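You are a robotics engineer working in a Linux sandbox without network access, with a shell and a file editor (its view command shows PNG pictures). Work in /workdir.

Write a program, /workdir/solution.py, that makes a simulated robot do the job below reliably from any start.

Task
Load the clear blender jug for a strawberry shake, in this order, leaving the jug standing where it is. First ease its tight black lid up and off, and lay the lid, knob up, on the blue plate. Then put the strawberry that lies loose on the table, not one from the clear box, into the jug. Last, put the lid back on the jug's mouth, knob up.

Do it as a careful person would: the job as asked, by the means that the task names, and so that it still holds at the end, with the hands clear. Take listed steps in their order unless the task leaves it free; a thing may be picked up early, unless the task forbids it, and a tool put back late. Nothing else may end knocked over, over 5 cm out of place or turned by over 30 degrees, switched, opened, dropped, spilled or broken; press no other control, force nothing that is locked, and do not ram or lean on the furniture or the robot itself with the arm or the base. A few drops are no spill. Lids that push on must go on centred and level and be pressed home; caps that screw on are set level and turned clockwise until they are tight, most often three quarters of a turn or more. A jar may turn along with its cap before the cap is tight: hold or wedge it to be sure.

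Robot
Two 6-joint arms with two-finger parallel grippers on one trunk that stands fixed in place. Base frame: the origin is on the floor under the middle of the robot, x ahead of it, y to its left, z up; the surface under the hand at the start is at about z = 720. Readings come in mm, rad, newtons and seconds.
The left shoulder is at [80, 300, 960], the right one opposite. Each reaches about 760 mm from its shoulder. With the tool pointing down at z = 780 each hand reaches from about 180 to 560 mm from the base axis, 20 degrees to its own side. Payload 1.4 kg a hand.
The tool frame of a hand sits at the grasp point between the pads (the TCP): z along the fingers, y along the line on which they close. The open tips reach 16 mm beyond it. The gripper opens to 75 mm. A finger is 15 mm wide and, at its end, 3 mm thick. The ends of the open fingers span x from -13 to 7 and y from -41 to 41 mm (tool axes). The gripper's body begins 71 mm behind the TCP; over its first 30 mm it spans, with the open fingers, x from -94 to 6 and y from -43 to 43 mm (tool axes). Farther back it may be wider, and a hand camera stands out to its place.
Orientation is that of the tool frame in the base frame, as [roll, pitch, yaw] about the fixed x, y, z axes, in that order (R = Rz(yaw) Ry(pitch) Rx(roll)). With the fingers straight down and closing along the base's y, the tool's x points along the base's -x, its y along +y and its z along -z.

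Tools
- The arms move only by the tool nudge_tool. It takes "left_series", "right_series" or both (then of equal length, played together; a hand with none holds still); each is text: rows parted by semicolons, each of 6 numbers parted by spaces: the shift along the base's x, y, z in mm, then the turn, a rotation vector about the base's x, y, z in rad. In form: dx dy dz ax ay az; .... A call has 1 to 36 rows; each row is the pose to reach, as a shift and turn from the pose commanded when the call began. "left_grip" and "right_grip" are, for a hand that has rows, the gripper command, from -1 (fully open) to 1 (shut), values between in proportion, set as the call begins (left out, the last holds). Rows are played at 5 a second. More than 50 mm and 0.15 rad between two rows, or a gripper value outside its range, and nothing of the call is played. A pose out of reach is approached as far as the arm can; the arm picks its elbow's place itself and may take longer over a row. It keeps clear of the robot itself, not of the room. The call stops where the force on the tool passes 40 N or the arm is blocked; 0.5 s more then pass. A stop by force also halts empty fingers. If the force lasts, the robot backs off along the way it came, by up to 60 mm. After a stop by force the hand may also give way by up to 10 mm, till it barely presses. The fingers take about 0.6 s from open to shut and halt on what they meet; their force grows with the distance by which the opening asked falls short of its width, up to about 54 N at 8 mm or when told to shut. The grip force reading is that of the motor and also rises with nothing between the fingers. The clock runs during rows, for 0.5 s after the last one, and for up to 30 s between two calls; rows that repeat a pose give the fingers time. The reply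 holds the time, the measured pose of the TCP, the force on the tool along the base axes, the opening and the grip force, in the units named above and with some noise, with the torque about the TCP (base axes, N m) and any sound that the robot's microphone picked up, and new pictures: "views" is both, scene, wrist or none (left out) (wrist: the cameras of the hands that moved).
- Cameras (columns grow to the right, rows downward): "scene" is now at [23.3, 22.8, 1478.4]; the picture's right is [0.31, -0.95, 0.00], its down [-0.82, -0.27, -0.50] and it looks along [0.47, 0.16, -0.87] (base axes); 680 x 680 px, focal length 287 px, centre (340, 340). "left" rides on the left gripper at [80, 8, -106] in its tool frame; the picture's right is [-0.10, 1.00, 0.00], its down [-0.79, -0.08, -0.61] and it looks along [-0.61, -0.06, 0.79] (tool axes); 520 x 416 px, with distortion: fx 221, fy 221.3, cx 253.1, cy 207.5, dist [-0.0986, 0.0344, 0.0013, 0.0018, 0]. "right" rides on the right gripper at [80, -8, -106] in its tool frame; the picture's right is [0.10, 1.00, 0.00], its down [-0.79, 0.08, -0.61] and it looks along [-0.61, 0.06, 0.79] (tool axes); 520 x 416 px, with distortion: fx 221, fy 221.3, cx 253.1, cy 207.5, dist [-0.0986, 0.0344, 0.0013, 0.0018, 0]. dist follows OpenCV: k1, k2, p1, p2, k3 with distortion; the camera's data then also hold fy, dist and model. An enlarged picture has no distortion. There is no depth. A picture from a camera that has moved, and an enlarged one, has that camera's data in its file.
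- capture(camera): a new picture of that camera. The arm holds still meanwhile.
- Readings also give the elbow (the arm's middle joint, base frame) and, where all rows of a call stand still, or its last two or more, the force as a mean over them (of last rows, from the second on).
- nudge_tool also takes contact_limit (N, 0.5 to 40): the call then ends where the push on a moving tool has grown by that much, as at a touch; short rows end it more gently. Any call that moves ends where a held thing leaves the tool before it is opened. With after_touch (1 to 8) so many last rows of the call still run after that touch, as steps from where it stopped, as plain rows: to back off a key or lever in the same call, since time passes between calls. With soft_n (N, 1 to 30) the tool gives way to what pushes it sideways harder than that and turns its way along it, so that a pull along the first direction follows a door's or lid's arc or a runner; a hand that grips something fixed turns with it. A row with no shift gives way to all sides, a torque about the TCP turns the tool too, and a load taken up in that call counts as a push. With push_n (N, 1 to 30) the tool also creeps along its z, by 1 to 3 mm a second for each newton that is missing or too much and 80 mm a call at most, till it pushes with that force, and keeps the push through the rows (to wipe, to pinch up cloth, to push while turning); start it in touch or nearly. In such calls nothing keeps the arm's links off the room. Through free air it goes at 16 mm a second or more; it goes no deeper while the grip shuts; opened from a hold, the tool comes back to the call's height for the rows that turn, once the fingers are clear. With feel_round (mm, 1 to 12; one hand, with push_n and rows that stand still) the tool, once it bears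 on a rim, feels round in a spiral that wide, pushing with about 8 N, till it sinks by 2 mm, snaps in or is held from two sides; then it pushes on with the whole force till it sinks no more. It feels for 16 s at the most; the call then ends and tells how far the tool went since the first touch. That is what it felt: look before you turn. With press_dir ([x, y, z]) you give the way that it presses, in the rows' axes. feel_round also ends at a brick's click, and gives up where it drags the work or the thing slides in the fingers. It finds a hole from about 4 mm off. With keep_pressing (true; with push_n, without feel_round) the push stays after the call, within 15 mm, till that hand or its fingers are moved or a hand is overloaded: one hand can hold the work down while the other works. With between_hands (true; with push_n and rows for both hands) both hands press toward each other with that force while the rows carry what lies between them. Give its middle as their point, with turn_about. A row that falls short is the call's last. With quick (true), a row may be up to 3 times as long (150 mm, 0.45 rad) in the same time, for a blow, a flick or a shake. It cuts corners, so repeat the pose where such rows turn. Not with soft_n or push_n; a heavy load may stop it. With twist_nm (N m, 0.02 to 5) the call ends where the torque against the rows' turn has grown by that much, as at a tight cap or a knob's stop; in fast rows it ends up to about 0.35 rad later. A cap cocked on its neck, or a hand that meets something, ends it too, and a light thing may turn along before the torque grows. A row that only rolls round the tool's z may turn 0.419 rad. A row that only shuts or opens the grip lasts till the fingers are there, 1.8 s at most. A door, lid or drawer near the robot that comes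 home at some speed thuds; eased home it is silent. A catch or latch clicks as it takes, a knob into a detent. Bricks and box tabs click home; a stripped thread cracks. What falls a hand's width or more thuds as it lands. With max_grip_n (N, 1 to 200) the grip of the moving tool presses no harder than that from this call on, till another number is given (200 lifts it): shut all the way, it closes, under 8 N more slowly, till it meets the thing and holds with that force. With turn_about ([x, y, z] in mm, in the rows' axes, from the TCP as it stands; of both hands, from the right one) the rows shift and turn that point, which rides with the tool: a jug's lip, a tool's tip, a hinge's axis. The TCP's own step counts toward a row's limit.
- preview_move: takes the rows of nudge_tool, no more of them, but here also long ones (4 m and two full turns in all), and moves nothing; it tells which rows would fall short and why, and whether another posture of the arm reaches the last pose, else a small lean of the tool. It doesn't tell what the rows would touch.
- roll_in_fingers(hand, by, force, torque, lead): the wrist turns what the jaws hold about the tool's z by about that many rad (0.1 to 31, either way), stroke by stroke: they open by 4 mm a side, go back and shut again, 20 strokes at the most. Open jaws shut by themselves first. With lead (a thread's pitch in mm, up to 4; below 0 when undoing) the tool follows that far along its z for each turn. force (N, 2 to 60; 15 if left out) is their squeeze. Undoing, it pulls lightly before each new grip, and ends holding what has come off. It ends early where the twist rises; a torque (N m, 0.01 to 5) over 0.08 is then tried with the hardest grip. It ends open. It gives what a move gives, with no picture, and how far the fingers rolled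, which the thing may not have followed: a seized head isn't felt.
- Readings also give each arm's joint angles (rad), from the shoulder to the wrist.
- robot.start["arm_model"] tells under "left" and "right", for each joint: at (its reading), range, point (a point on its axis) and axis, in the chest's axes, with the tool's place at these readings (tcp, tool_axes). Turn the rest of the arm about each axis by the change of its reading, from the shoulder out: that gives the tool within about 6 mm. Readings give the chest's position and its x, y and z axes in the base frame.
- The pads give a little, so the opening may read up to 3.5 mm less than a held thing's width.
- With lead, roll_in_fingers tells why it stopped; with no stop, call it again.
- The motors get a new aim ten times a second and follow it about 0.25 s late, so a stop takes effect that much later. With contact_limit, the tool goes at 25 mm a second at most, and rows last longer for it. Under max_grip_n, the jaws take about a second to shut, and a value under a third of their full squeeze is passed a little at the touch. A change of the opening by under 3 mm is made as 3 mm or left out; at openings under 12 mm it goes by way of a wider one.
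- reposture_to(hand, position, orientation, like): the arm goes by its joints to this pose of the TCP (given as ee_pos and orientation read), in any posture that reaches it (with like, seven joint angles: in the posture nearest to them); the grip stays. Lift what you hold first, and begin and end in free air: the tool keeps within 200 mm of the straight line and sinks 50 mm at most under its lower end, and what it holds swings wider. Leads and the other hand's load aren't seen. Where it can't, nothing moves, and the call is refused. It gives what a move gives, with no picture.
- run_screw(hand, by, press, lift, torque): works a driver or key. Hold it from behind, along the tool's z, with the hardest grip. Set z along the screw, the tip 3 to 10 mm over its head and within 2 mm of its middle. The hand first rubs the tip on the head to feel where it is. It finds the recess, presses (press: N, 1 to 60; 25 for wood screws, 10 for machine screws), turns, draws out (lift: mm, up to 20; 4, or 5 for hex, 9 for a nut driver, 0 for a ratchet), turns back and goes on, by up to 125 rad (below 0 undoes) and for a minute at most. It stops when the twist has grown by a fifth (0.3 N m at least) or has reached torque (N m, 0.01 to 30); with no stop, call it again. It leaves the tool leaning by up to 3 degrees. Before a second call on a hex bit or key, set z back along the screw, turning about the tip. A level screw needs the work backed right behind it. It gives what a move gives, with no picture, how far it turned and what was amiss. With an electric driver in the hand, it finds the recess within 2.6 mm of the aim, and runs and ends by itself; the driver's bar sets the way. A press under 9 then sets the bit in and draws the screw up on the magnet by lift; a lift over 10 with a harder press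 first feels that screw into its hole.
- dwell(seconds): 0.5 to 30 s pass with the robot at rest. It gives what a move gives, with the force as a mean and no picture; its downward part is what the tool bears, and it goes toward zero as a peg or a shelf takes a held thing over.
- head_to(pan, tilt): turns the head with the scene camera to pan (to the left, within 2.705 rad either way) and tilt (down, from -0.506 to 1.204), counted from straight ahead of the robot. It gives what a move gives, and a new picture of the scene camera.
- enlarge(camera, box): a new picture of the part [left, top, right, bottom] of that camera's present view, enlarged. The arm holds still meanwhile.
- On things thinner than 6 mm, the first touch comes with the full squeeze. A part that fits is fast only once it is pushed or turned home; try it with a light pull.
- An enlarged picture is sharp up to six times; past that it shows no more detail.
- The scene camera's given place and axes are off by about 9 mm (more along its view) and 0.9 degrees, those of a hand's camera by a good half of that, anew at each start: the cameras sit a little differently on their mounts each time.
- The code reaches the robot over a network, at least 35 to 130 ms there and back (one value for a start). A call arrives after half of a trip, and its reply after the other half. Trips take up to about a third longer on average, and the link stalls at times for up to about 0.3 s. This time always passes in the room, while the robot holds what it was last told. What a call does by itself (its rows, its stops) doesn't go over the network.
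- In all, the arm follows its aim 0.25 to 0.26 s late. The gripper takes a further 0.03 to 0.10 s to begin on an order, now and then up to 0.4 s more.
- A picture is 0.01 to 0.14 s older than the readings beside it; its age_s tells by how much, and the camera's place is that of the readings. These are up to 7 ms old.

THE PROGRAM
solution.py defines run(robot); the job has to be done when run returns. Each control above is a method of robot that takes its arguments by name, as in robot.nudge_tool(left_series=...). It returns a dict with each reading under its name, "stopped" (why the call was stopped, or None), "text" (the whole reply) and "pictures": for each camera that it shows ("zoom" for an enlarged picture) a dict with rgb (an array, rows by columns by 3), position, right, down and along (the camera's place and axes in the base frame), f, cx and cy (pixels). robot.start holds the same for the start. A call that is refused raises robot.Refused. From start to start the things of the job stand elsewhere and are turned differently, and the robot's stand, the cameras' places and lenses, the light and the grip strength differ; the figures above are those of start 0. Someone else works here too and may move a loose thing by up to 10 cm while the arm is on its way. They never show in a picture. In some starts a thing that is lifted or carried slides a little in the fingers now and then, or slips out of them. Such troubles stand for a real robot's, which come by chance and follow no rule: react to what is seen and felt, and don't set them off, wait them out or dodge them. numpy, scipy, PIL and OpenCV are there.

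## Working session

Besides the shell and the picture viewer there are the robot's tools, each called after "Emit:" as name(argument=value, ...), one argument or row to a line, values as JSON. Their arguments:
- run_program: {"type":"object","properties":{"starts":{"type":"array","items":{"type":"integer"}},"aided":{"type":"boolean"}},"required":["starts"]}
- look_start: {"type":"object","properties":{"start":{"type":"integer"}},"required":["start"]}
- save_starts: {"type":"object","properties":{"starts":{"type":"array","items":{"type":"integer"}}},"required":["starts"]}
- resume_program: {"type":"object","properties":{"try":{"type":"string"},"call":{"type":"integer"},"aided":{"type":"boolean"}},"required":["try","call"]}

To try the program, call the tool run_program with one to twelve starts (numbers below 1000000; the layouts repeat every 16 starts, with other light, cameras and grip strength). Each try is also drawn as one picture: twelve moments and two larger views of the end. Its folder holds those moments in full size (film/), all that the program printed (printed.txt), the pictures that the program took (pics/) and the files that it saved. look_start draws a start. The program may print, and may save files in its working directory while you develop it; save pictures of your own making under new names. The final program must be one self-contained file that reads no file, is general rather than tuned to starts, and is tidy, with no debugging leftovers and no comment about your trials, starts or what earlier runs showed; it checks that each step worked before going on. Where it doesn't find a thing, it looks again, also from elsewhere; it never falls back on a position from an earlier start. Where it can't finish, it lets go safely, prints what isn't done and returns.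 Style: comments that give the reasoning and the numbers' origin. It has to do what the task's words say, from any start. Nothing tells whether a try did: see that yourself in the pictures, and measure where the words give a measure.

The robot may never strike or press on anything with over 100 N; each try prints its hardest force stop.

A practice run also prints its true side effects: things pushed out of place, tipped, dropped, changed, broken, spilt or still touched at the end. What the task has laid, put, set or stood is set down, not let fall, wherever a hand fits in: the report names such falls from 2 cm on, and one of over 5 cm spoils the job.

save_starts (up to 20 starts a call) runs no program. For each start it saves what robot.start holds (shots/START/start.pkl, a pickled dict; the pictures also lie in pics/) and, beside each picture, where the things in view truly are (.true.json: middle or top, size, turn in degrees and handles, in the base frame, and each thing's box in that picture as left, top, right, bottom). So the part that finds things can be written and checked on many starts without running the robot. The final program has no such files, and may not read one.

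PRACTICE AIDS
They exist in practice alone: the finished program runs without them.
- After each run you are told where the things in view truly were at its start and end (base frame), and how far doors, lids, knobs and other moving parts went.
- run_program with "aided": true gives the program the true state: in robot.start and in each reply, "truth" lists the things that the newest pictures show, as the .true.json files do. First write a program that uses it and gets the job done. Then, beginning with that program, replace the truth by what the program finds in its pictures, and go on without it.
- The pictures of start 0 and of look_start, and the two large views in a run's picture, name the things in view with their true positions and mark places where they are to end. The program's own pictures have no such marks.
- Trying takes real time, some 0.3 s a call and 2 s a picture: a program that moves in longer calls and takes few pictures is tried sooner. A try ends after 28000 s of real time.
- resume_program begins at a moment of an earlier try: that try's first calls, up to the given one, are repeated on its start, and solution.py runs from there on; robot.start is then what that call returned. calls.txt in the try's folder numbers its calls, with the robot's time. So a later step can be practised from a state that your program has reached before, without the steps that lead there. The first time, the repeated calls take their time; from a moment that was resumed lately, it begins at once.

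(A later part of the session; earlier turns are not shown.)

View /tmp/m.png

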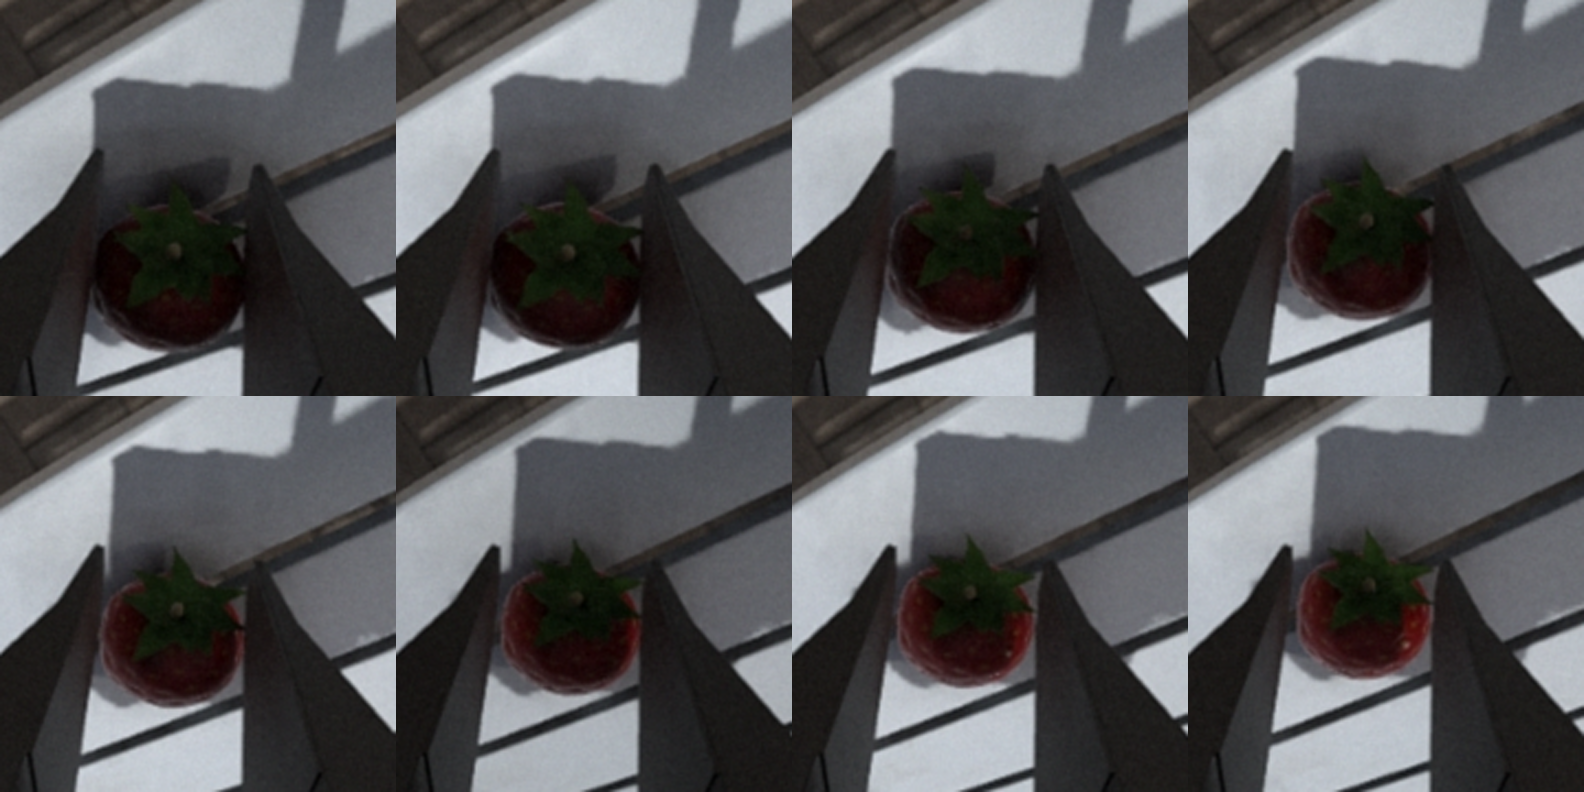

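```bash
cd /workdir; wc -l dev/*.py; cat dev/vis.py
```

```text
   94 dev/base.py
   22 dev/e.py
    9 dev/ed.py
   15 dev/ends.py
   16 dev/exp1.py
   10 dev/exp2.py
   12 dev/grips.py
  824 dev/main.py
   10 dev/mont.py
   19 dev/offs.py
    8 dev/pinches.py
   23 dev/steps.py
   20 dev/t.py
   19 dev/t10.py
   23 dev/t11.py
   21 dev/t12.py
   42 dev/t2.py
   11 dev/t3.py
   13 dev/t4.py
   30 dev/t5.py
   25 dev/t6.py
   56 dev/t7.py
   31 dev/t8.py
   20 dev/t9.py
   34 dev/tail.py
   13 dev/util.py
  377 dev/vis.py
 1797 total
"""Load the blender jug: lid onto the plate, strawberry into the jug, lid back on.

The head camera finds the things and checks the result of each step. Its picture and the
arms' readings disagree by a centimetre or two, so the hand cameras guide every grasp, and
each arm first looks at the seated lid to learn where the jug's mouth is in its own readings.
All things are located by fitting the outline of a body of revolution to a picture.
Units are mm, rad and N; poses are in the base frame.
"""
from itertools import product

import cv2
import numpy as np
from scipy.spatial.transform import Rotation

UP = np.array([0.0, 0.0, 1.0])


def turn(vector):
    return Rotation.from_rotvec(vector).as_matrix()


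def turn_of(matrix):
    return Rotation.from_matrix(matrix).as_rotvec()


def unit(vector):
    return np.asarray(vector, float) / np.linalg.norm(vector, axis=-1, keepdims=True)


def level_direction(angle):
    return np.stack([np.cos(angle), np.sin(angle), 0 * angle], -1)


def apart(a, b):
    """The horizontal distance between two places."""
    return np.hypot(a[0] - b[0], a[1] - b[1])


def revolve(profile, count=90):
    """Points of a body of revolution about z, from (radius, height) pairs."""
    around = level_direction(np.linspace(0, 2 * np.pi, count, endpoint=False))
    return np.vstack([radius * around + height * UP for radius, height in profile])


def grid(x, y, step, heights=(0,)):
    return np.array([[a, b, c] for a in np.arange(-x, x + 1, step)
                     for b in np.arange(-y, y + 1, step) for c in heights], float)


def block(low, high):
    """Points that fill a box, at most 12 mm apart."""
    ticks = [np.linspace(a, b, int(np.ceil((b - a) / 12)) + 1) for a, b in zip(low, high)]
    return np.stack(np.meshgrid(*ticks), -1).reshape(-1, 3)


# ---------------------------------------------------------------------------------------
# Shapes. The table's height is given; the things' sizes are measured from their pictures.

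TABLE = 720.0
JUG_HEIGHT = 205.0
MOUTH = TABLE + JUG_HEIGHT
WALL_RADIUS = 66.5   # middle of the jug's 3 mm wall
FOOT_RADIUS = 51.0   # the dark ring that the jug stands on
# Centre line of the 18 mm handle, from the middle of the mouth, when it points along x.
HANDLE = np.array([[r, 0, -depth] for r, depth in [
    (76, 28), (86, 28), (96, 29), (105, 37), (108, 50), (107, 65),
    (106, 80), (105, 95), (103, 108), (95, 119), (84, 122), (74, 122)]], float)
HANDLE_RADIUS = 9.0

# The lid's origin is the middle of the face that rests on the jug's rim. It is split into
# convex parts: top, knob and the skirt that goes into the mouth (with 3 mm of play).
# A lid pose is (x, y, z, lean about x, lean about y).
LID = [revolve([(73.5, 0.4), (73.5, 8.2), (72.3, 10.3), (70.6, 11.2), (24, 16)]),
       revolve([(24.6, 16), (24.6, 21.9), (22.9, 24.6), (18, 25.2)], 30),
       revolve([(62, 0), (62, -12.5)])]
KNOB_FOOT = 16.0      # the knob is only 9 mm tall, so the fingertips go right down to its foot
LID_ON_PLATE = 19.0   # the skirt's depth plus the thickness of the plate's floor
PLATE = [revolve([(99, 17), (99, 20)])]

# The strawberry is a blunt cone along x with its origin in the widest ring, near the leaves.
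# It is a little wider than tall and rests with its tip raised. Its pose is (x, y, z, yaw, pitch).
BERRY = [revolve([(3, -38), (6.5, -36), (11.5, -30), (15.4, -22.5), (19.5, -14), (21.4, -7.5), (22, -3), (22, 1),
                  (21.3, 5.5), (19.8, 9.5), (13.6, 13)], 24)[:, [2, 0, 1]] * [1, 1.04, 0.98] @ turn([0, 0.18, 0]).T]
BERRY_RADIUS = 22.0
BERRY_AREA = 1800.0   # of its outline, in mm^2
RED = 0.17            # half of its redness when it is seen through the jug
BERRY_IN_JUG = 47.0   # height of its middle over the table when it lies on the jug's floor

# The middle and the half sizes of the part of the table that the arms can work on.
WORK_MIDDLE = np.array([520.0, 0.0, 0.0])
WORK_HALF = (280, 600)


def lid_rotation(pose):
    return turn([pose[3], pose[4], 0.0])


def berry_rotation(pose):
    return turn(pose[3] * UP) @ turn([0.0, pose[4], 0.0])


# ---------------------------------------------------------------------------------------
# Seeing

class View:
    """One picture with its camera; shift corrects the camera's place."""

    def __init__(self, picture, shift=(0, 0, 0)):
        self.rgb = np.asarray(picture["rgb"])
        self.size = np.array(self.rgb.shape[1::-1])
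        self.eye = np.asarray(picture["position"], float) + shift
        self.axes = Rotation.from_matrix([picture["right"], picture["down"], picture["along"]]).as_matrix()
        self.f = np.array([picture["f"], picture.get("fy") or picture["f"]], float)
        self.centre = np.array([picture["cx"], picture["cy"]], float)
        self.dist = np.zeros(5) if picture.get("dist") is None else np.asarray(picture["dist"], float)

    def pixel(self, points):
        local = (np.asarray(points, float) - self.eye) @ self.axes.T
        depth = np.maximum(local[..., 2], 1.0)
        x, y = local[..., 0] / depth, local[..., 1] / depth
        k1, k2, p1, p2, k3 = self.dist
        r2 = x * x + y * y
        gain = 1 + r2 * (k1 + r2 * (k2 + r2 * k3))
        bent = np.stack([x * gain + 2 * p1 * x * y + p2 * (r2 + 2 * x * x),
                         y * gain + p1 * (r2 + 2 * y * y) + 2 * p2 * x * y], -1)
        return bent * self.f + self.centre

    def ray(self, pixels):
        flat = (np.reshape(pixels, (-1, 1, 2)) - self.centre) / self.f
        xy = cv2.undistortPoints(flat, np.eye(3), self.dist).reshape(np.shape(pixels))
        return unit(np.concatenate([xy, np.ones_like(xy[..., :1])], -1) @ self.axes)

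    def on_plane(self, pixels, z):
        ray = self.ray(pixels)
        return self.eye + ray * (z - self.eye[2]) / np.minimum(ray[..., 2:], -1e-6)

    def pixel_area(self, point):
        """How many mm^2 a pixel covers at that point, square to the line of sight."""
        a, b, c = self.ray(self.pixel(point) + np.array([[0, 0], [1, 0], [0, 1]]))
        return np.linalg.norm(np.cross(b - a, c - a)) * np.sum((point - self.eye) ** 2)

    def shows(self, pixels):
        return np.all((pixels >= 2) & (pixels < self.size - 3), -1)

    # The colour measures are ratios, so that exposure and shadows hardly change them.
    # The 20 grey levels added to each divisor keep the grain of dark pixels from counting.

    def channels(self):
        return cv2.GaussianBlur(self.rgb.astype(np.float32), (0, 0), 0.7).transpose(2, 0, 1)

    def lightness(self):
        """Low on black things; higher on anything that is brighter or has a colour."""
        rgb = self.channels() + 20
        return np.log(rgb.max(0)) + 1 - rgb.min(0) / rgb.max(0)

    def blueness(self):
        r, _, b = self.channels()
        return (b - r) / (b + 20)

    def redness(self):
        """0.65 on a strawberry, 0.3 on one behind glass; yellowish things like wood stay near 0."""
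        r, g, b = self.channels()
        return (r - np.maximum(g, b) - np.maximum(g - b, 0)) / (r + 20)

    def greenness(self):
        r, g, b = self.channels()
        return (g - np.maximum(r, b)) / (g + 20)

    def blackness(self):
        """1 on dark pixels without colour, falling to 0 on bright or coloured ones."""
        colour = np.maximum(self.blueness(), self.redness())
        return np.clip((150 - self.channels().max(0)) / 60, 0, 1) * np.clip((0.4 - colour) / 0.15, 0, 1)


def sample(image, pixels):
    """The image's values at these pixels, in batches that cv2.remap can take."""
    where = np.asarray(pixels, np.float32).reshape(-1, pixels.shape[-2], 2)
    values = [cv2.remap(image, where[i:i + 30000], None, cv2.INTER_LINEAR, borderMode=cv2.BORDER_REPLICATE)
              for i in range(0, len(where), 30000)]
    return np.vstack(values).reshape(pixels.shape[:-1])


def edge_offsets(image, pixels, normals, reach):
    """For each outline point: how far out along its normal the image steps up, and by how much.

    A step has to be sharp and to last for 6 pixels, which rules out thin highlights.
    """
    n = 12
    steps = np.arange(-reach - 6.5, reach + 6.6, 0.5)
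    side = normals[:, ::-1] * [1, -1]
    lines = pixels[:, None] + normals[:, None] * steps[:, None]
    profile = sum(sample(image, lines + side[:, None] * k) for k in (-1, 0, 1)) / 3
    window = np.lib.stride_tricks.sliding_window_view(profile, 2 * n + 1, axis=1)
    sharp = window[..., n + 2] - window[..., n - 2]
    lasting = window[..., n + 3:].min(-1) - np.median(window[..., :n - 1], -1)
    steps = steps[n:-n]
    merit = np.sqrt(np.maximum(sharp, 0) * np.maximum(lasting, 0)) * (1 - 0.5 * (steps / reach) ** 2)
    best = 1 + np.argmax(merit[:, 1:-1], 1)
    each = np.arange(len(best))
    a, b, c = (sharp[each, best + k] for k in (-1, 0, 1))
    between = np.clip((a - c) / np.minimum(2 * (a - 2 * b + c), -1e-6), -1, 1)
    return steps[best] + 0.5 * between, np.minimum(b, lasting[each, best])


def fit_edges(view, image, outline, start, spread, reaches):
    """Moves a model's outline onto the image's edges by robust least squares.

    outline(values) gives a function that places the outline's points, and their normals in
    the picture. spread is how far each value is expected from start; reaches is the search
    range in pixels of each round. Returns the values and the share of the outline that lies
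    on an edge, which is the measure of whether the thing is really there.
    """
    start, spread = np.asarray(start, float), np.asarray(spread, float)
    values = start.copy()
    for reach in reaches:
        place, normals = outline(values)
        pixels = view.pixel(place(values))
        offsets, rise = edge_offsets(image, pixels, normals, reach)
        trust = np.clip(rise / 0.1 - 1, 0, 1) * view.shows(pixels)   # steps under 0.1 are grain
        slopes = 100 * np.stack([np.sum((view.pixel(place(values + d)) - pixels) * normals, 1)
                                 for d in np.diag(spread / 100)], 1)
        step = np.zeros(len(values))
        for width in (reach, reach / 2, reach / 3, max(reach / 4, 0.7)):
            weighted = slopes.T * trust / (1 + ((offsets - slopes @ step) / width) ** 2) ** 2
            step = np.linalg.solve(weighted @ slopes + np.eye(len(values)),
                                   weighted @ offsets + (start - values) / spread)
        values += step * spread
    on_edge = (np.abs(offsets - slopes @ step) < 1.2) & (trust > 0.3)
    LOG_OUTLINE(pixels, on_edge)
    return values, on_edge.mean()


def outward_normals(curve, tangents):
    normals = unit(tangents)[:, ::-1] * [1, -1]
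    return normals * np.sign(np.sum(normals * (curve - curve.mean(0))))


def silhouette(view, points):
    """Which points of a convex body form its outline, and the outline's normals."""
    pixels = view.pixel(points)
    index = cv2.convexHull(pixels.astype(np.float32), returnPoints=False).ravel()
    hull = pixels[index]
    return index, outward_normals(hull, np.roll(hull, -1, 0) - np.roll(hull, 1, 0))


def fit_body(view, image, parts, rotation, start, spread, reach):
    """Fits a body made of convex parts that is lower in the image than its surroundings."""
    def outline(values):
        placed = [part @ rotation(values).T + values[:3] for part in parts]
        found = [silhouette(view, points) for points in placed]
        hulls = [view.pixel(points[index]).astype(np.float32) for points, (index, _) in zip(placed, found)]
        free = np.array([all(cv2.pointPolygonTest(other, p.tolist(), True) < -1.5
                             for other in hulls if other is not hull) for hull in hulls for p in hull])
        points = np.vstack([part[index] for part, (index, _) in zip(parts, found)])[free]
        return (lambda v: points @ rotation(v).T + v[:3]), np.vstack([n for _, n in found])[free]

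    reach = max(4, int(reach * view.f[0] / np.linalg.norm(start[:3] - view.eye)))
    reaches = (reach, max(4, reach * 2 // 3), max(4, reach // 2), 4, 3, 3, 2)
    return fit_edges(view, image, outline, start, spread, reaches)


def seek_body(view, image, inside, parts, rotation, guess, shifts, spread, band):
    """Tries a body at all shifts from the guessed pose and refines the four best.

    A place scores where the image rises across the outline (sampled band mm to either side)
    and has the right colour, told by inside, within it.
    """
    soft = cv2.GaussianBlur(image, (0, 0), max(0.6, 0.25 * band * view.f[0] / np.linalg.norm(guess[:3] - view.eye)))
    body = parts[0] @ rotation(guess).T
    index, _ = silhouette(view, body + guess[:3])
    rim = body[index][np.linspace(0, len(index) - 1, 40).astype(int)]
    spokes = rim - rim.mean(0)
    places = guess[:3] + shifts[:, None] + rim
    inner, outer = view.pixel(places - band * unit(spokes)), view.pixel(places + band * unit(spokes))
    rise = np.clip((sample(soft, outer) - sample(soft, inner)) / 0.4, 0, 1)
    core = sample(inside, view.pixel((places - 0.4 * spokes)[:, ::2])).mean(1)
    score = np.where(view.shows(outer), rise * sample(inside, inner), 0.2).mean(1) * (0.5 + 0.5 * core)
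    fits = []
    for _ in range(min(4, len(shifts))):
        best = shifts[np.argmax(score)]
        score[np.linalg.norm(shifts - best, axis=1) < 1.5 * band] = -1
        fits.append(fit_body(view, image, parts, rotation, guess + np.r_[best, 0, 0], spread, 1.6 * band))
    return max(fits, key=lambda fit: fit[1])


HERE = np.zeros((1, 3))               # no shifts: the guess is only refined
FREE = (10, 10, 10, 0.08, 0.08)       # spread of a disc whose height and lean are open
AT_REST = (10, 10, 10, 0.003, 0.003)  # of one whose lean is known
FLAT = (10, 10, 0.1, 0.001, 0.001)    # and of one that lies level at a known height


def fit_lid(view, guess, shifts, spread=FREE):
    return seek_body(view, view.lightness(), view.blackness(), LID, lid_rotation, guess, shifts, spread, band=5)


def fit_plate(view, guess, shifts):
    blue = view.blueness()   # about 0.6 on the plate; at most 0.25 on white in bluish light
    pose, match = seek_body(view, -blue, np.clip((blue - 0.25) / 0.15, 0, 1), PLATE, lid_rotation,
                            np.r_[guess, 0, 0], shifts, FLAT, band=8)
    return pose[:3], match


def fit_berry(view, guess, shifts, spread):
    # Redness is capped low because it fades on the glossy flanks, which would pass for the outline.
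    red = np.clip(view.redness() / 0.24, 0, 1)
    return seek_body(view, -0.45 * red, np.clip(2 * red - 0.5, 0, 1), BERRY, berry_rotation,
                     guess, shifts, (spread, spread, spread, 0.4, 0.05), band=5)


def berry_at(view, spot):
    """The strawberry's pose that best covers the red patch at spot, and their overlap (0 to 1).

    Its outline is almost a triangle and fits tolerably three ways round, so the leaves have a say.
    """
    places = spot + grid(36, 36, 1.5)
    pixels = view.pixel(places)
    red, leaves = sample(view.redness(), pixels) > RED, sample(view.greenness(), pixels) > 0.08
    ways = []
    for yaw in np.radians(np.arange(0, 360, 6)):
        hull = cv2.convexHull(view.pixel(spot + BERRY[0] @ turn(yaw * UP).T).astype(np.float32))
        moments = cv2.moments(hull)
        centring = view.pixel(spot) - np.array([moments["m10"], moments["m01"]]) / moments["m00"]
        covered = np.array([cv2.pointPolygonTest(hull, pixel, False) >= 0 for pixel in (pixels - centring).tolist()])
        overlap = np.sum(covered & red) / np.sum(covered & ~leaves | red)
        place = view.on_plane(view.pixel(spot) + centring, spot[2])
        crown = np.linalg.norm(places - place - 16 * level_direction(yaw), axis=1) < 16
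        ways.append((overlap + 0.1 * np.sum(leaves & crown) / (leaves.sum() + 10), np.r_[place, yaw, 0], overlap))
    return max(ways, key=lambda way: way[0])[1:]


def fit_foot(view, guess, across):
    """Fits the near arc of the jug's foot, the one edge of the jug not seen through glass."""
    image = view.lightness()
    toward = view.eye - guess
    arc = level_direction(np.arctan2(toward[1], toward[0]) + np.radians(np.linspace(-80, 80, 50)))
    places = guess + grid(across, across, 2)
    soft = cv2.GaussianBlur(image, (0, 0), 1.5)
    on_foot = view.pixel(places[:, None] + FOOT_RADIUS * arc + 9 * UP)
    on_table = view.pixel(places[:, None] + (FOOT_RADIUS + 5) * arc)
    rise = np.clip((sample(soft, on_table) - sample(soft, on_foot)) / 0.4, 0, 1)
    start = places[np.argmax((rise * sample(view.blackness(), on_foot)).mean(1))]

    def place(values):
        return FOOT_RADIUS * arc + np.r_[values, guess[2]]

    def outline(values):
        pixels = view.pixel(place(values))
        return place, outward_normals(pixels, np.gradient(pixels, axis=0))

    values, match = fit_edges(view, image, outline, start[:2], (5, 5), (6, 4, 3, 2))
    return np.r_[values, guess[2]], match


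def fit_handle(view, mouth):
    """The handle's centre line: of all ways it could point, the darkest. Needs the lid off."""
    image = cv2.GaussianBlur(view.lightness(), (0, 0), 5)
    lines = np.array([HANDLE @ turn(yaw * UP).T for yaw in np.radians(np.arange(0, 360, 3))])
    return lines[np.argmin(sample(image, view.pixel(mouth + lines)).mean(1))]


def red_spots(view, z):
    """The red patches of a picture, as places at height z with their areas in strawberries."""
    red = (view.redness() > RED).astype(np.uint8)
    _, _, stats, middles = cv2.connectedComponentsWithStats(red)
    spots = []
    for pixels, middle in zip(stats[1:, cv2.CC_STAT_AREA], middles[1:]):
        place = view.on_plane(middle, z)
        if pixels >= 12 and np.all(np.abs(place - WORK_MIDDLE)[:2] < WORK_HALF):
            spots.append((place, pixels * view.pixel_area(place) / BERRY_AREA))
    return spots


def lone_berries(view, z):
    """Places of red patches of one strawberry's size. Those in the box have red neighbours."""
    spots = red_spots(view, z)
    return [place for place, size in spots if 0.4 < size < 1.7
            and sum(area for other, area in spots if apart(other, place) < 70) < 1.9]
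```

```bash
cd /workdir; sed -n 1,420p dev/main.py
```

```text
# ---------------------------------------------------------------------------------------
# Moving

class Setback(Exception):
    """A step didn't work this time; it is begun again from a fresh look."""


class OutOfReach(Setback):
    """No plan was found; the next try may stretch the arms further."""


# Corners of the fully open finger on the +y side that the hand camera sees in outline, and
# the middle of the fingertips' lower corners (tool frame).
FINGER = np.array([[-35.3, 37.5, -29.9], [-3.2, 37.5, 14.6], [8.8, 38.8, 17.0],
                   [7.4, 45.1, -11.2], [8.2, 60.7, -51.2]])
TIP = np.array([8.0, 0.0, 16.5])
OPEN = 75.0
# Stiffness of the joints in N m/rad, from the way the hand sags under a load.
STIFFNESS = np.array([80, 80, 80, 10, 10, 10])
# The elbow's range for planning. It is straight at 0.24 rad, and near there the soft arm
# overshoots by centimetres and goes on swinging. Folded further than the upper end, the
# arm refuses poses although the joint has range left.
ELBOW = (0.85, 2.72)
ELBOW_AT_NEED = 0.55
BERRY_GRIP = 1.1   # at least: friction then bears four strawberries; soft food dents from 7 N on
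TOUCH = 0.45       # empty fingers at rest read up to 0.3 N
HIGH = MOUTH + 65  # with the TCP this high, the hand and a held strawberry pass over the jug


def hand_rotation(heading, tilt):
    """Fingers down, then raised by tilt toward heading; the camera is on the lower side."""
    return turn(heading * UP) @ turn([0, -tilt, 0]) @ np.diag([-1.0, 1.0, -1.0])


def hand_points(opening):
    """Points that fill the fingers, gripper, wrist, camera and its stalk (tool frame)."""
    half = opening / 2
    finger = np.vstack([block((-10, half, 0), (9, half + 5, 17)), block((-25, half, -15), (9, half + 10, -6)),
                        block((-40, half, -35), (9, half + 17, -25)), block((-55, half, -71), (9, half + 24, -45))])
    return np.vstack([finger, finger * [1, -1, 1], block((-94, -45, -170), (6, 45, -71)),
                      block((-120, -45, -250), (0, 45, -170)), block((6, -15, -120), (60, 15, -96)),
                      block((60, -28, -126), (100, 28, -86))])


class Arm:
    """One arm with its hand camera.

    The joints are soft and stick, so every move is reckoned from the measured pose and not
    from the commanded one: whatever sag there is then stays compensated.
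    """

    def __init__(self, robot, side):
        self.robot, self.side = robot, side
        self.sign = 1 if side == "left" else -1
        model = robot.start["arm_model"][side]
        chest, axes = np.array(robot.start["chest position"]), np.array(robot.start["chest axes"])
        self.used = [i for i, (low, high) in enumerate(model["range"]) if high > low]
        self.home = np.array(model["at"])[self.used]
        self.limits = np.array(model["range"])[self.used] + [0.08, -0.08]
        self.limits[2] = ELBOW
        self.pivots = np.array(model["point"])[self.used] @ axes + chest
        self.hinges = unit(np.array(model["axis"])[self.used] @ axes)
        self.home_pos = np.array(model["tcp"]) @ axes + chest
        self.home_rot = Rotation.from_matrix((np.array(model["tool_axes"]) @ axes).T).as_matrix()
        self.bend = np.eye(3)             # from the tool's read orientation to its true one
        self.camera_shift = np.zeros(3)   # from the camera's given place to its true one
        self.offset = np.zeros(3)         # from the head camera's coordinates to this arm's, at the jug
        self.way_in = []                  # poses above the work by which the hand has come
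        self.asked = OPEN                 # the opening last asked for
        self.held_width = None            # the opening on what it holds; None when empty
        self.taken_at = None              # way_in and pose of the last grasp
        self.read(robot.start)

    def read(self, reply):
        self.pos = np.array(reply[self.side + "_ee_pos"], float)
        self.read_rot = Rotation.from_euler("xyz", reply[self.side + "_orientation"]).as_matrix()
        self.width, self.squeeze = reply[self.side + "_gripper_width"], reply[self.side + "_gripper_force"]
        self.joints = np.array(reply[self.side + "_joint angles"])[self.used]

    @property
    def rot(self):
        return self.read_rot @ self.bend

    def forward(self, joints):
        """The tool's position, orientation and Jacobian at these joint angles."""
        rot, shift, pivots, hinges = np.eye(3), np.zeros(3), [], []
        for hinge, pivot, angle in zip(self.hinges, self.pivots, joints - self.home):
            pivots.append(rot @ pivot + shift)
            hinges.append(rot @ hinge)
            step = turn(hinge * angle)
            shift, rot = rot @ (pivot - step @ pivot) + shift, rot @ step
        pos = rot @ self.home_pos + shift
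        return pos, rot @ self.home_rot, np.c_[np.cross(hinges, pos - np.array(pivots)), hinges].T

    def reaches(self, pos, rot):
        """Damped least squares within the joints' ranges; a radian counts as 200 mm."""
        joints, scale = self.home.copy(), np.array([1, 1, 1, 200, 200, 200.0])
        for _ in range(40):
            at, facing, slopes = self.forward(joints)
            miss = np.r_[pos - at, turn_of(rot @ self.bend.T @ facing.T)] * scale
            if np.linalg.norm(miss) < 0.5:
                return True
            slopes = slopes * scale[:, None]
            step = np.linalg.solve(slopes.T @ slopes + 25 * np.eye(6), slopes.T @ miss)
            joints = np.clip(joints + step * min(1, 0.3 / np.abs(step).max()), *self.limits.T)
        return False

    def heading_to(self, point):
        return np.arctan2(point[1] - self.pivots[0][1], point[0] - self.pivots[0][0])

    def nudge(self, rows, opening=None):
        """Plays these rows and tells why they were stopped, if they were."""
        order = {self.side + "_series": "; ".join(" ".join("%.4f" % v for v in row) for row in rows)}
        if opening is not None:
            self.asked = min(opening, OPEN)
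            order[self.side + "_grip"] = float(1 - 2 * self.asked / OPEN)
        reply = self.robot.nudge_tool(**order)
        self.read(reply)
        LOG(self.side, 't', reply['t'], 'pos', self.pos, 'by', rows[-1][:3], 'f', np.array(reply[self.side + '_wrist_force']), 'w', self.width, self.squeeze, reply['stopped'] or '')
        return reply["stopped"]

    def set_fingers(self, opening, rows=2):
        self.nudge(np.zeros((rows, 6)), opening)

    def shift(self, by=(0, 0, 0), twist=(0, 0, 0), step=30.0, hold=0, opening=None):
        """One straight move in rows of step mm and 0.11 rad, with hold more rows to settle."""
        total = np.r_[by, twist].astype(float)
        count = min(36 - hold, int(np.ceil(max(np.linalg.norm(by) / step, np.linalg.norm(twist) / 0.11, 1))))
        stopped = self.nudge([total * min(1, (i + 1) / count) for i in range(count + hold)], opening)
        if self.held_width:
            self.check_hold(stopped)
        if stopped:
            raise Setback("the %s arm was stopped: %s" % (self.side, stopped))

    def feel(self):
        """Steadies the grip force, which is read to 0.4 N, by a mean of three."""
        readings = [self.squeeze]
        for _ in range(2):
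            self.read(self.robot.dwell(seconds=0.5))
            readings.append(self.squeeze)
        self.squeeze = np.mean(readings)
        LOG('feel', self.width, readings)

    def close_a_step(self):
        """Asked for a little under 3 mm, the fingers go just 3 mm. Longer steps can overshoot."""
        self.set_fingers(self.width - 2.5)
        if self.squeeze > TOUCH / 2:
            self.feel()

    def check_hold(self, stopped):
        """Fingers that only pinch don't follow a thing that slides, so slack ones close by a step."""
        if self.squeeze < TOUCH or "left the tool" in str(stopped):
            self.feel()
        if self.squeeze < TOUCH and self.asked > 0:
            self.close_a_step()
        # The pads give by up to 3.5 mm; fingers that have shut twice as far have lost their hold.
        if self.squeeze < TOUCH or self.width < self.held_width - 7:
            self.held_width = None
            raise Setback("it slipped out of the %s hand" % self.side)

    def trim(self, pos, rot, **options):
        self.shift(pos - self.pos, turn_of(rot @ self.rot.T), **options)

    def go(self, pos, rot, **options):
        """Goes to a pose in free air. The joints' friction leaves it 5 to 12 mm off, rarely 25."""
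        for _ in range(3):
            self.trim(pos, rot, **options)
            if np.linalg.norm(self.pos - pos) < 12:
                return
        if np.linalg.norm(self.pos - pos) > 25:
            raise Setback("the %s hand doesn't get to its place" % self.side)

    def enter(self, *poses, **options):
        """Goes through poses above the work and keeps them as the way out."""
        self.leave()
        for pose in poses:
            self.go(*pose, **options)
            self.way_in.append(pose)

    def leave(self):
        while self.way_in:
            self.go(*self.way_in[-1], step=20)
            self.way_in.pop()

    def park(self, wide=False):
        """Out of the head camera's view of the table, and higher than anything on it."""
        self.leave()
        if self.pos[2] < HIGH - 40:
            self.trim(np.r_[self.pos[:2], HIGH], self.rot)
        x, y, heading = (150, 500, 1.0) if wide else (260, 400, 0.35)
        self.go(np.array([x, y * self.sign, HIGH + 25]), hand_rotation(heading * self.sign, 0.4),
                step=40, opening=OPEN)

    def press(self, point, force):
        """Adds so many newtons straight down on a held point; returns what isn't lost by sinking.

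        Each joint is wound up by what that force asks of it. Just aiming lower would bend
        the soft wrist and shove the light jug forward.
        """
        slopes = self.forward(self.joints)[2]
        load = -force * np.r_[UP, np.cross(point - self.pos, UP)]
        move = slopes @ (slopes.T @ load / 1000 / STIFFNESS)
        height = self.pos[2]
        self.shift(move[:3], move[3:], step=6)
        return force * np.clip(1 - (self.pos[2] - height) / move[2], 0, 1)

    def pinch(self, narrowest):
        """Closes on a strawberry step by step until the grip is just firm enough.

        A limit on the grip force is passed at the touch, which would bruise it. Its own give
        doses the force instead, by about 2 N a mm. A whole step would be too much once the
        pads touch or are within its 46 mm, so they then go 5 mm back and two steps forward.
        """
        for _ in range(25):
            if self.squeeze >= BERRY_GRIP or self.width < narrowest:
                return
            if self.squeeze > TOUCH or self.width < 46.2:
                self.set_fingers(self.width + 5)
                self.close_a_step()
            self.close_a_step()

    def grasp(self, widths, soft=False):
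        """Closes the fingers and checks by opening and force that they hold the thing as meant."""
        opening = self.asked
        if soft:
            self.pinch(widths[0])
        else:
            self.set_fingers(0, rows=4)
        if self.squeeze < BERRY_GRIP or not widths[0] < self.width < widths[1]:
            self.let_go(opening)
            raise Setback("the %s fingers found no proper hold" % self.side)
        self.held_width, self.taken_at = self.width, (list(self.way_in), (self.pos, self.rot))

    def let_go(self, opening=OPEN):
        self.held_width = None
        self.set_fingers(opening, rows=4)

    def view_of(self, picture):
        view = View(picture, self.read_rot @ self.camera_shift)
        correction = self.rot @ self.read_rot.T
        view.eye = self.pos + correction @ (view.eye - self.pos)
        view.axes = view.axes @ correction.T
        return view

    def look(self):
        return self.view_of(self.robot.capture(camera=self.side)["pictures"][self.side])

    def find_camera(self, view):
        """Learns how the camera sits on its mount from where it sees the fully open fingers."""
        share = np.linspace(0, 1, 14)[:, None]
        edges = [(0, 1, share), (2, 3, np.linspace(0.15, 0.9, 6)[:, None]), (3, 4, share[1:])]
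        points = np.vstack([FINGER[a] + (FINGER[b] - FINGER[a]) * t for a, b, t in edges])
        along = np.vstack([np.tile(unit(FINGER[b] - FINGER[a]), (len(t), 1)) for a, b, t in edges])
        points, along = np.vstack([points, points * [1, -1, 1]]), np.vstack([along, along * [-1, 1, -1]])

        def place(values):
            return self.pos + (points + values) @ self.rot.T

        def outline(values):
            return place, unit(view.pixel(place(values + along)) - view.pixel(place(values)))[:, ::-1] * [1, -1]

        values, match = fit_edges(view, view.lightness(), outline, np.zeros(3), (6, 6, 6), (18, 12, 8, 4, 3))
        LOG('camera', self.side, values, match)
        if match > 0.7:
            self.camera_shift = self.camera_shift - values
        return match > 0.7


# ---------------------------------------------------------------------------------------
# The job

ATTEMPTS = 7          # for each step
CLEAR_VIEW = 0.6      # share of its outline that must match for a thing in plain view,
FAIR_VIEW = 0.45      # for one that is in shadow or mirrors what it lies on,
PART_VIEW = 0.33      # and for one that the hand half hides
NEARBY = grid(9, 9, 3, (-8, -4, 0, 4, 8))   # where a lid is sought that has just been seen
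BERRY_OPENING = 71.0   # nine 3 mm steps from here squeeze the 46 mm strawberry by 2 mm
PINCH = np.array([-3.0, 0.0, 2.0])   # middle of the pads' area near the tips (tool frame)


class Job:
    """Places kept here are in the head camera's coordinates; an arm adds its offset."""

    def __init__(self, robot):
        self.robot = robot
        self.left, self.right = self.arms = Arm(robot, "left"), Arm(robot, "right")
        self.head_shift = np.zeros(3)
        self.scene = View(robot.start["pictures"]["scene"])
        self.seat = None     # the lid's pose when it is on the jug
        self.foot = None
        self.handle = np.empty((0, 3))
        self.plate = None
        self.tilt = None     # of the left hand on the lid
        self.lid_in_hand = None
        self.seating_force = 5.5   # grows if the lid doesn't go home; a harder press can shift the jug

    # --- finding things

    def close_up(self, point, radius):
        """The head camera's view of so many mm around a point, enlarged six times at most."""
        scene = self.scene
        half = max(scene.size[0] / 12, radius * scene.f[0] / ((point - scene.eye) @ scene.axes[2]))
        middle = np.clip(scene.pixel(point), half, scene.size - half)
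        box = np.round(np.r_[middle - half, middle + half]).tolist()
        return View(self.robot.enlarge(camera="scene", box=box)["pictures"]["zoom"], self.head_shift)

    def jug_view(self):
        return self.close_up(self.seat[:3] - 80 * UP, 170)

    def overviews(self, by_hand=True):
        """Views of the table, each with a way to look closer, for as long as more are wanted:
        from the head, again with the free arms further aside, then from each free hand."""
        free = [arm for arm in self.arms if not arm.held_width]
        for wide in (False, True):
            for arm in free if wide else ():
                arm.park(wide=True)
            self.scene = View(self.robot.capture(camera="scene")["pictures"]["scene"], self.head_shift)
            yield self.scene, self.close_up
        for arm in free if by_hand else ():
            arm.go(np.array([300, 240 * arm.sign, HIGH + 40]), hand_rotation(-0.3 * arm.sign, 0.4), hold=1)
            view = arm.look()
            arm.park()
            yield view, lambda point, radius, view=view: view

    def find_lid(self, heights, by_hand=True):
        """Seeks the lid at each of these heights; its size in a close view tells the true one."""
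        for view, closer in self.overviews(by_hand):
            for height in heights:
                rough, _ = fit_lid(view, np.r_[WORK_MIDDLE + height * UP, 0, 0], grid(*WORK_HALF, 5), FLAT)
                close = closer(rough[:3], 150)
                # Down at the table it is first tried lying flat: its shadow would pull a free fit askew.
                lid, match = fit_lid(close, rough, HERE, FLAT)
                LOG('flat lid', rough[:3], lid, match)
                if height < MOUTH and match > FAIR_VIEW:
                    return lid
                lid, match = fit_lid(close, rough, np.arange(-40, 41, 4)[:, None] * unit(rough[:3] - view.eye))
                LOG('find lid', lid, match)
                if match > CLEAR_VIEW:
                    return lid
        raise Setback("the lid isn't to be seen")

    def find_plate(self):
        for view, closer in self.overviews():
            rough, _ = fit_plate(view, WORK_MIDDLE + TABLE * UP, grid(*WORK_HALF, 8))
            plate, match = fit_plate(closer(rough, 150), rough, grid(16, 16, 8))
            LOG('find plate', rough, plate, match)
            if match > PART_VIEW:
                return plate
        raise Setback("the plate isn't to be seen")

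    def find_berry(self):
        """The loose strawberry's pose, or None if it lies in the jug."""
        for view, closer in self.overviews():
            if self.berry_in_jug():
                return None
            places = lone_berries(view, TABLE + BERRY_RADIUS)
            for place in sorted(places, key=lambda place: apart(place, self.right.pivots[0])):
                close = closer(place, 60)
                for spot in lone_berries(close, place[2]):
                    if apart(spot, place) < 20:
                        berry, overlap = berry_at(close, spot)
                        LOG('find berry', spot, berry, overlap)
                        if overlap > 0.7:   # 0.9 in plain view
                            return berry
        raise Setback("the loose strawberry isn't to be seen")

    def berry_in_jug(self):
        """Seen from the head, one on the table behind the jug seems 56 mm or more off its axis."""
        spots = [(place, size) for place, size in red_spots(self.jug_view(), TABLE + BERRY_IN_JUG)
                 if apart(place, self.seat) < 70]
        places, sizes = [place for place, _ in spots], [size for _, size in spots]
        LOG('in jug', sum(sizes), np.average(places, 0, sizes) - self.seat[:3] if spots else '')
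        return sum(sizes) > 0.2 and apart(np.average(places, 0, sizes), self.seat) < 48

    def follow_jug(self, view, across, least=0.0):
        """Takes in a shift of the jug that its foot shows, if it is least mm or more."""
        foot, match = fit_foot(view, self.foot, 0)
        if match < 0.7 * self.foot_match:
            foot, match = fit_foot(view, self.foot, across)
        LOG('foot', foot - self.foot, match, self.foot_match)
        if match >= 0.7 * self.foot_match and apart(foot, self.foot) >= least:
            self.seat[:3] += foot - self.foot
            self.foot = foot

    def survey(self):
        for arm in self.arms:
            found = arm.find_camera(arm.view_of(self.robot.start["pictures"][arm.side]))
            arm.park()
            if not found:
                arm.find_camera(arm.look())
        # The head camera's height is corrected so that the seated lid is at its known height.
        self.seat = self.find_lid([MOUTH], by_hand=False)
        self.head_shift = self.head_shift + (MOUTH - self.seat[2]) * UP
        self.seat[2] = MOUTH
        self.plate = self.find_plate()
        self.foot, self.foot_match = fit_foot(self.jug_view(), self.seat[:3] - JUG_HEIGHT * UP, 6)
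        LOG('seat', self.seat, 'foot', self.foot, self.foot_match)
        # From 45 degrees on, the fingertips have their whole width against the low knob.
        self.tilt = self.least_tilt(self.left, 45, 0)
        for arm in (self.right, self.left):
            self.gauge(arm)
        if not self.is_seated(self.find_lid([MOUTH], by_hand=False)):
            raise Setback("the jug has moved while the arms took its measure")

    def least_tilt(self, arm, lowest, short):
        """The hand's smallest tilt, from lowest degrees on, with which it gets well above the
        jug and to so many mm short of its axis."""
        heading = arm.heading_to(self.seat)
        for tilt in np.radians(np.arange(lowest, 70, 3)):
            if arm.reaches(self.seat[:3] + 100 * UP - short * level_direction(heading), hand_rotation(heading, tilt)):
                return tilt
        raise OutOfReach("the jug is out of the %s arm's reach" % arm.side)

    def look_at_lid(self, arm, lid, heading, tilt, short):
        """Hovers 70 mm over the lid and a little short of it, where the hand camera shows all of it."""
        rot = hand_rotation(heading, tilt)
        hover = lid[:3] + 70 * UP - short * level_direction(heading) - rot @ TIP
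        arm.enter((np.r_[hover[:2], MOUTH + 90], rot), opening=OPEN, hold=1)
        if arm.pos[2] > hover[2] + 30:
```

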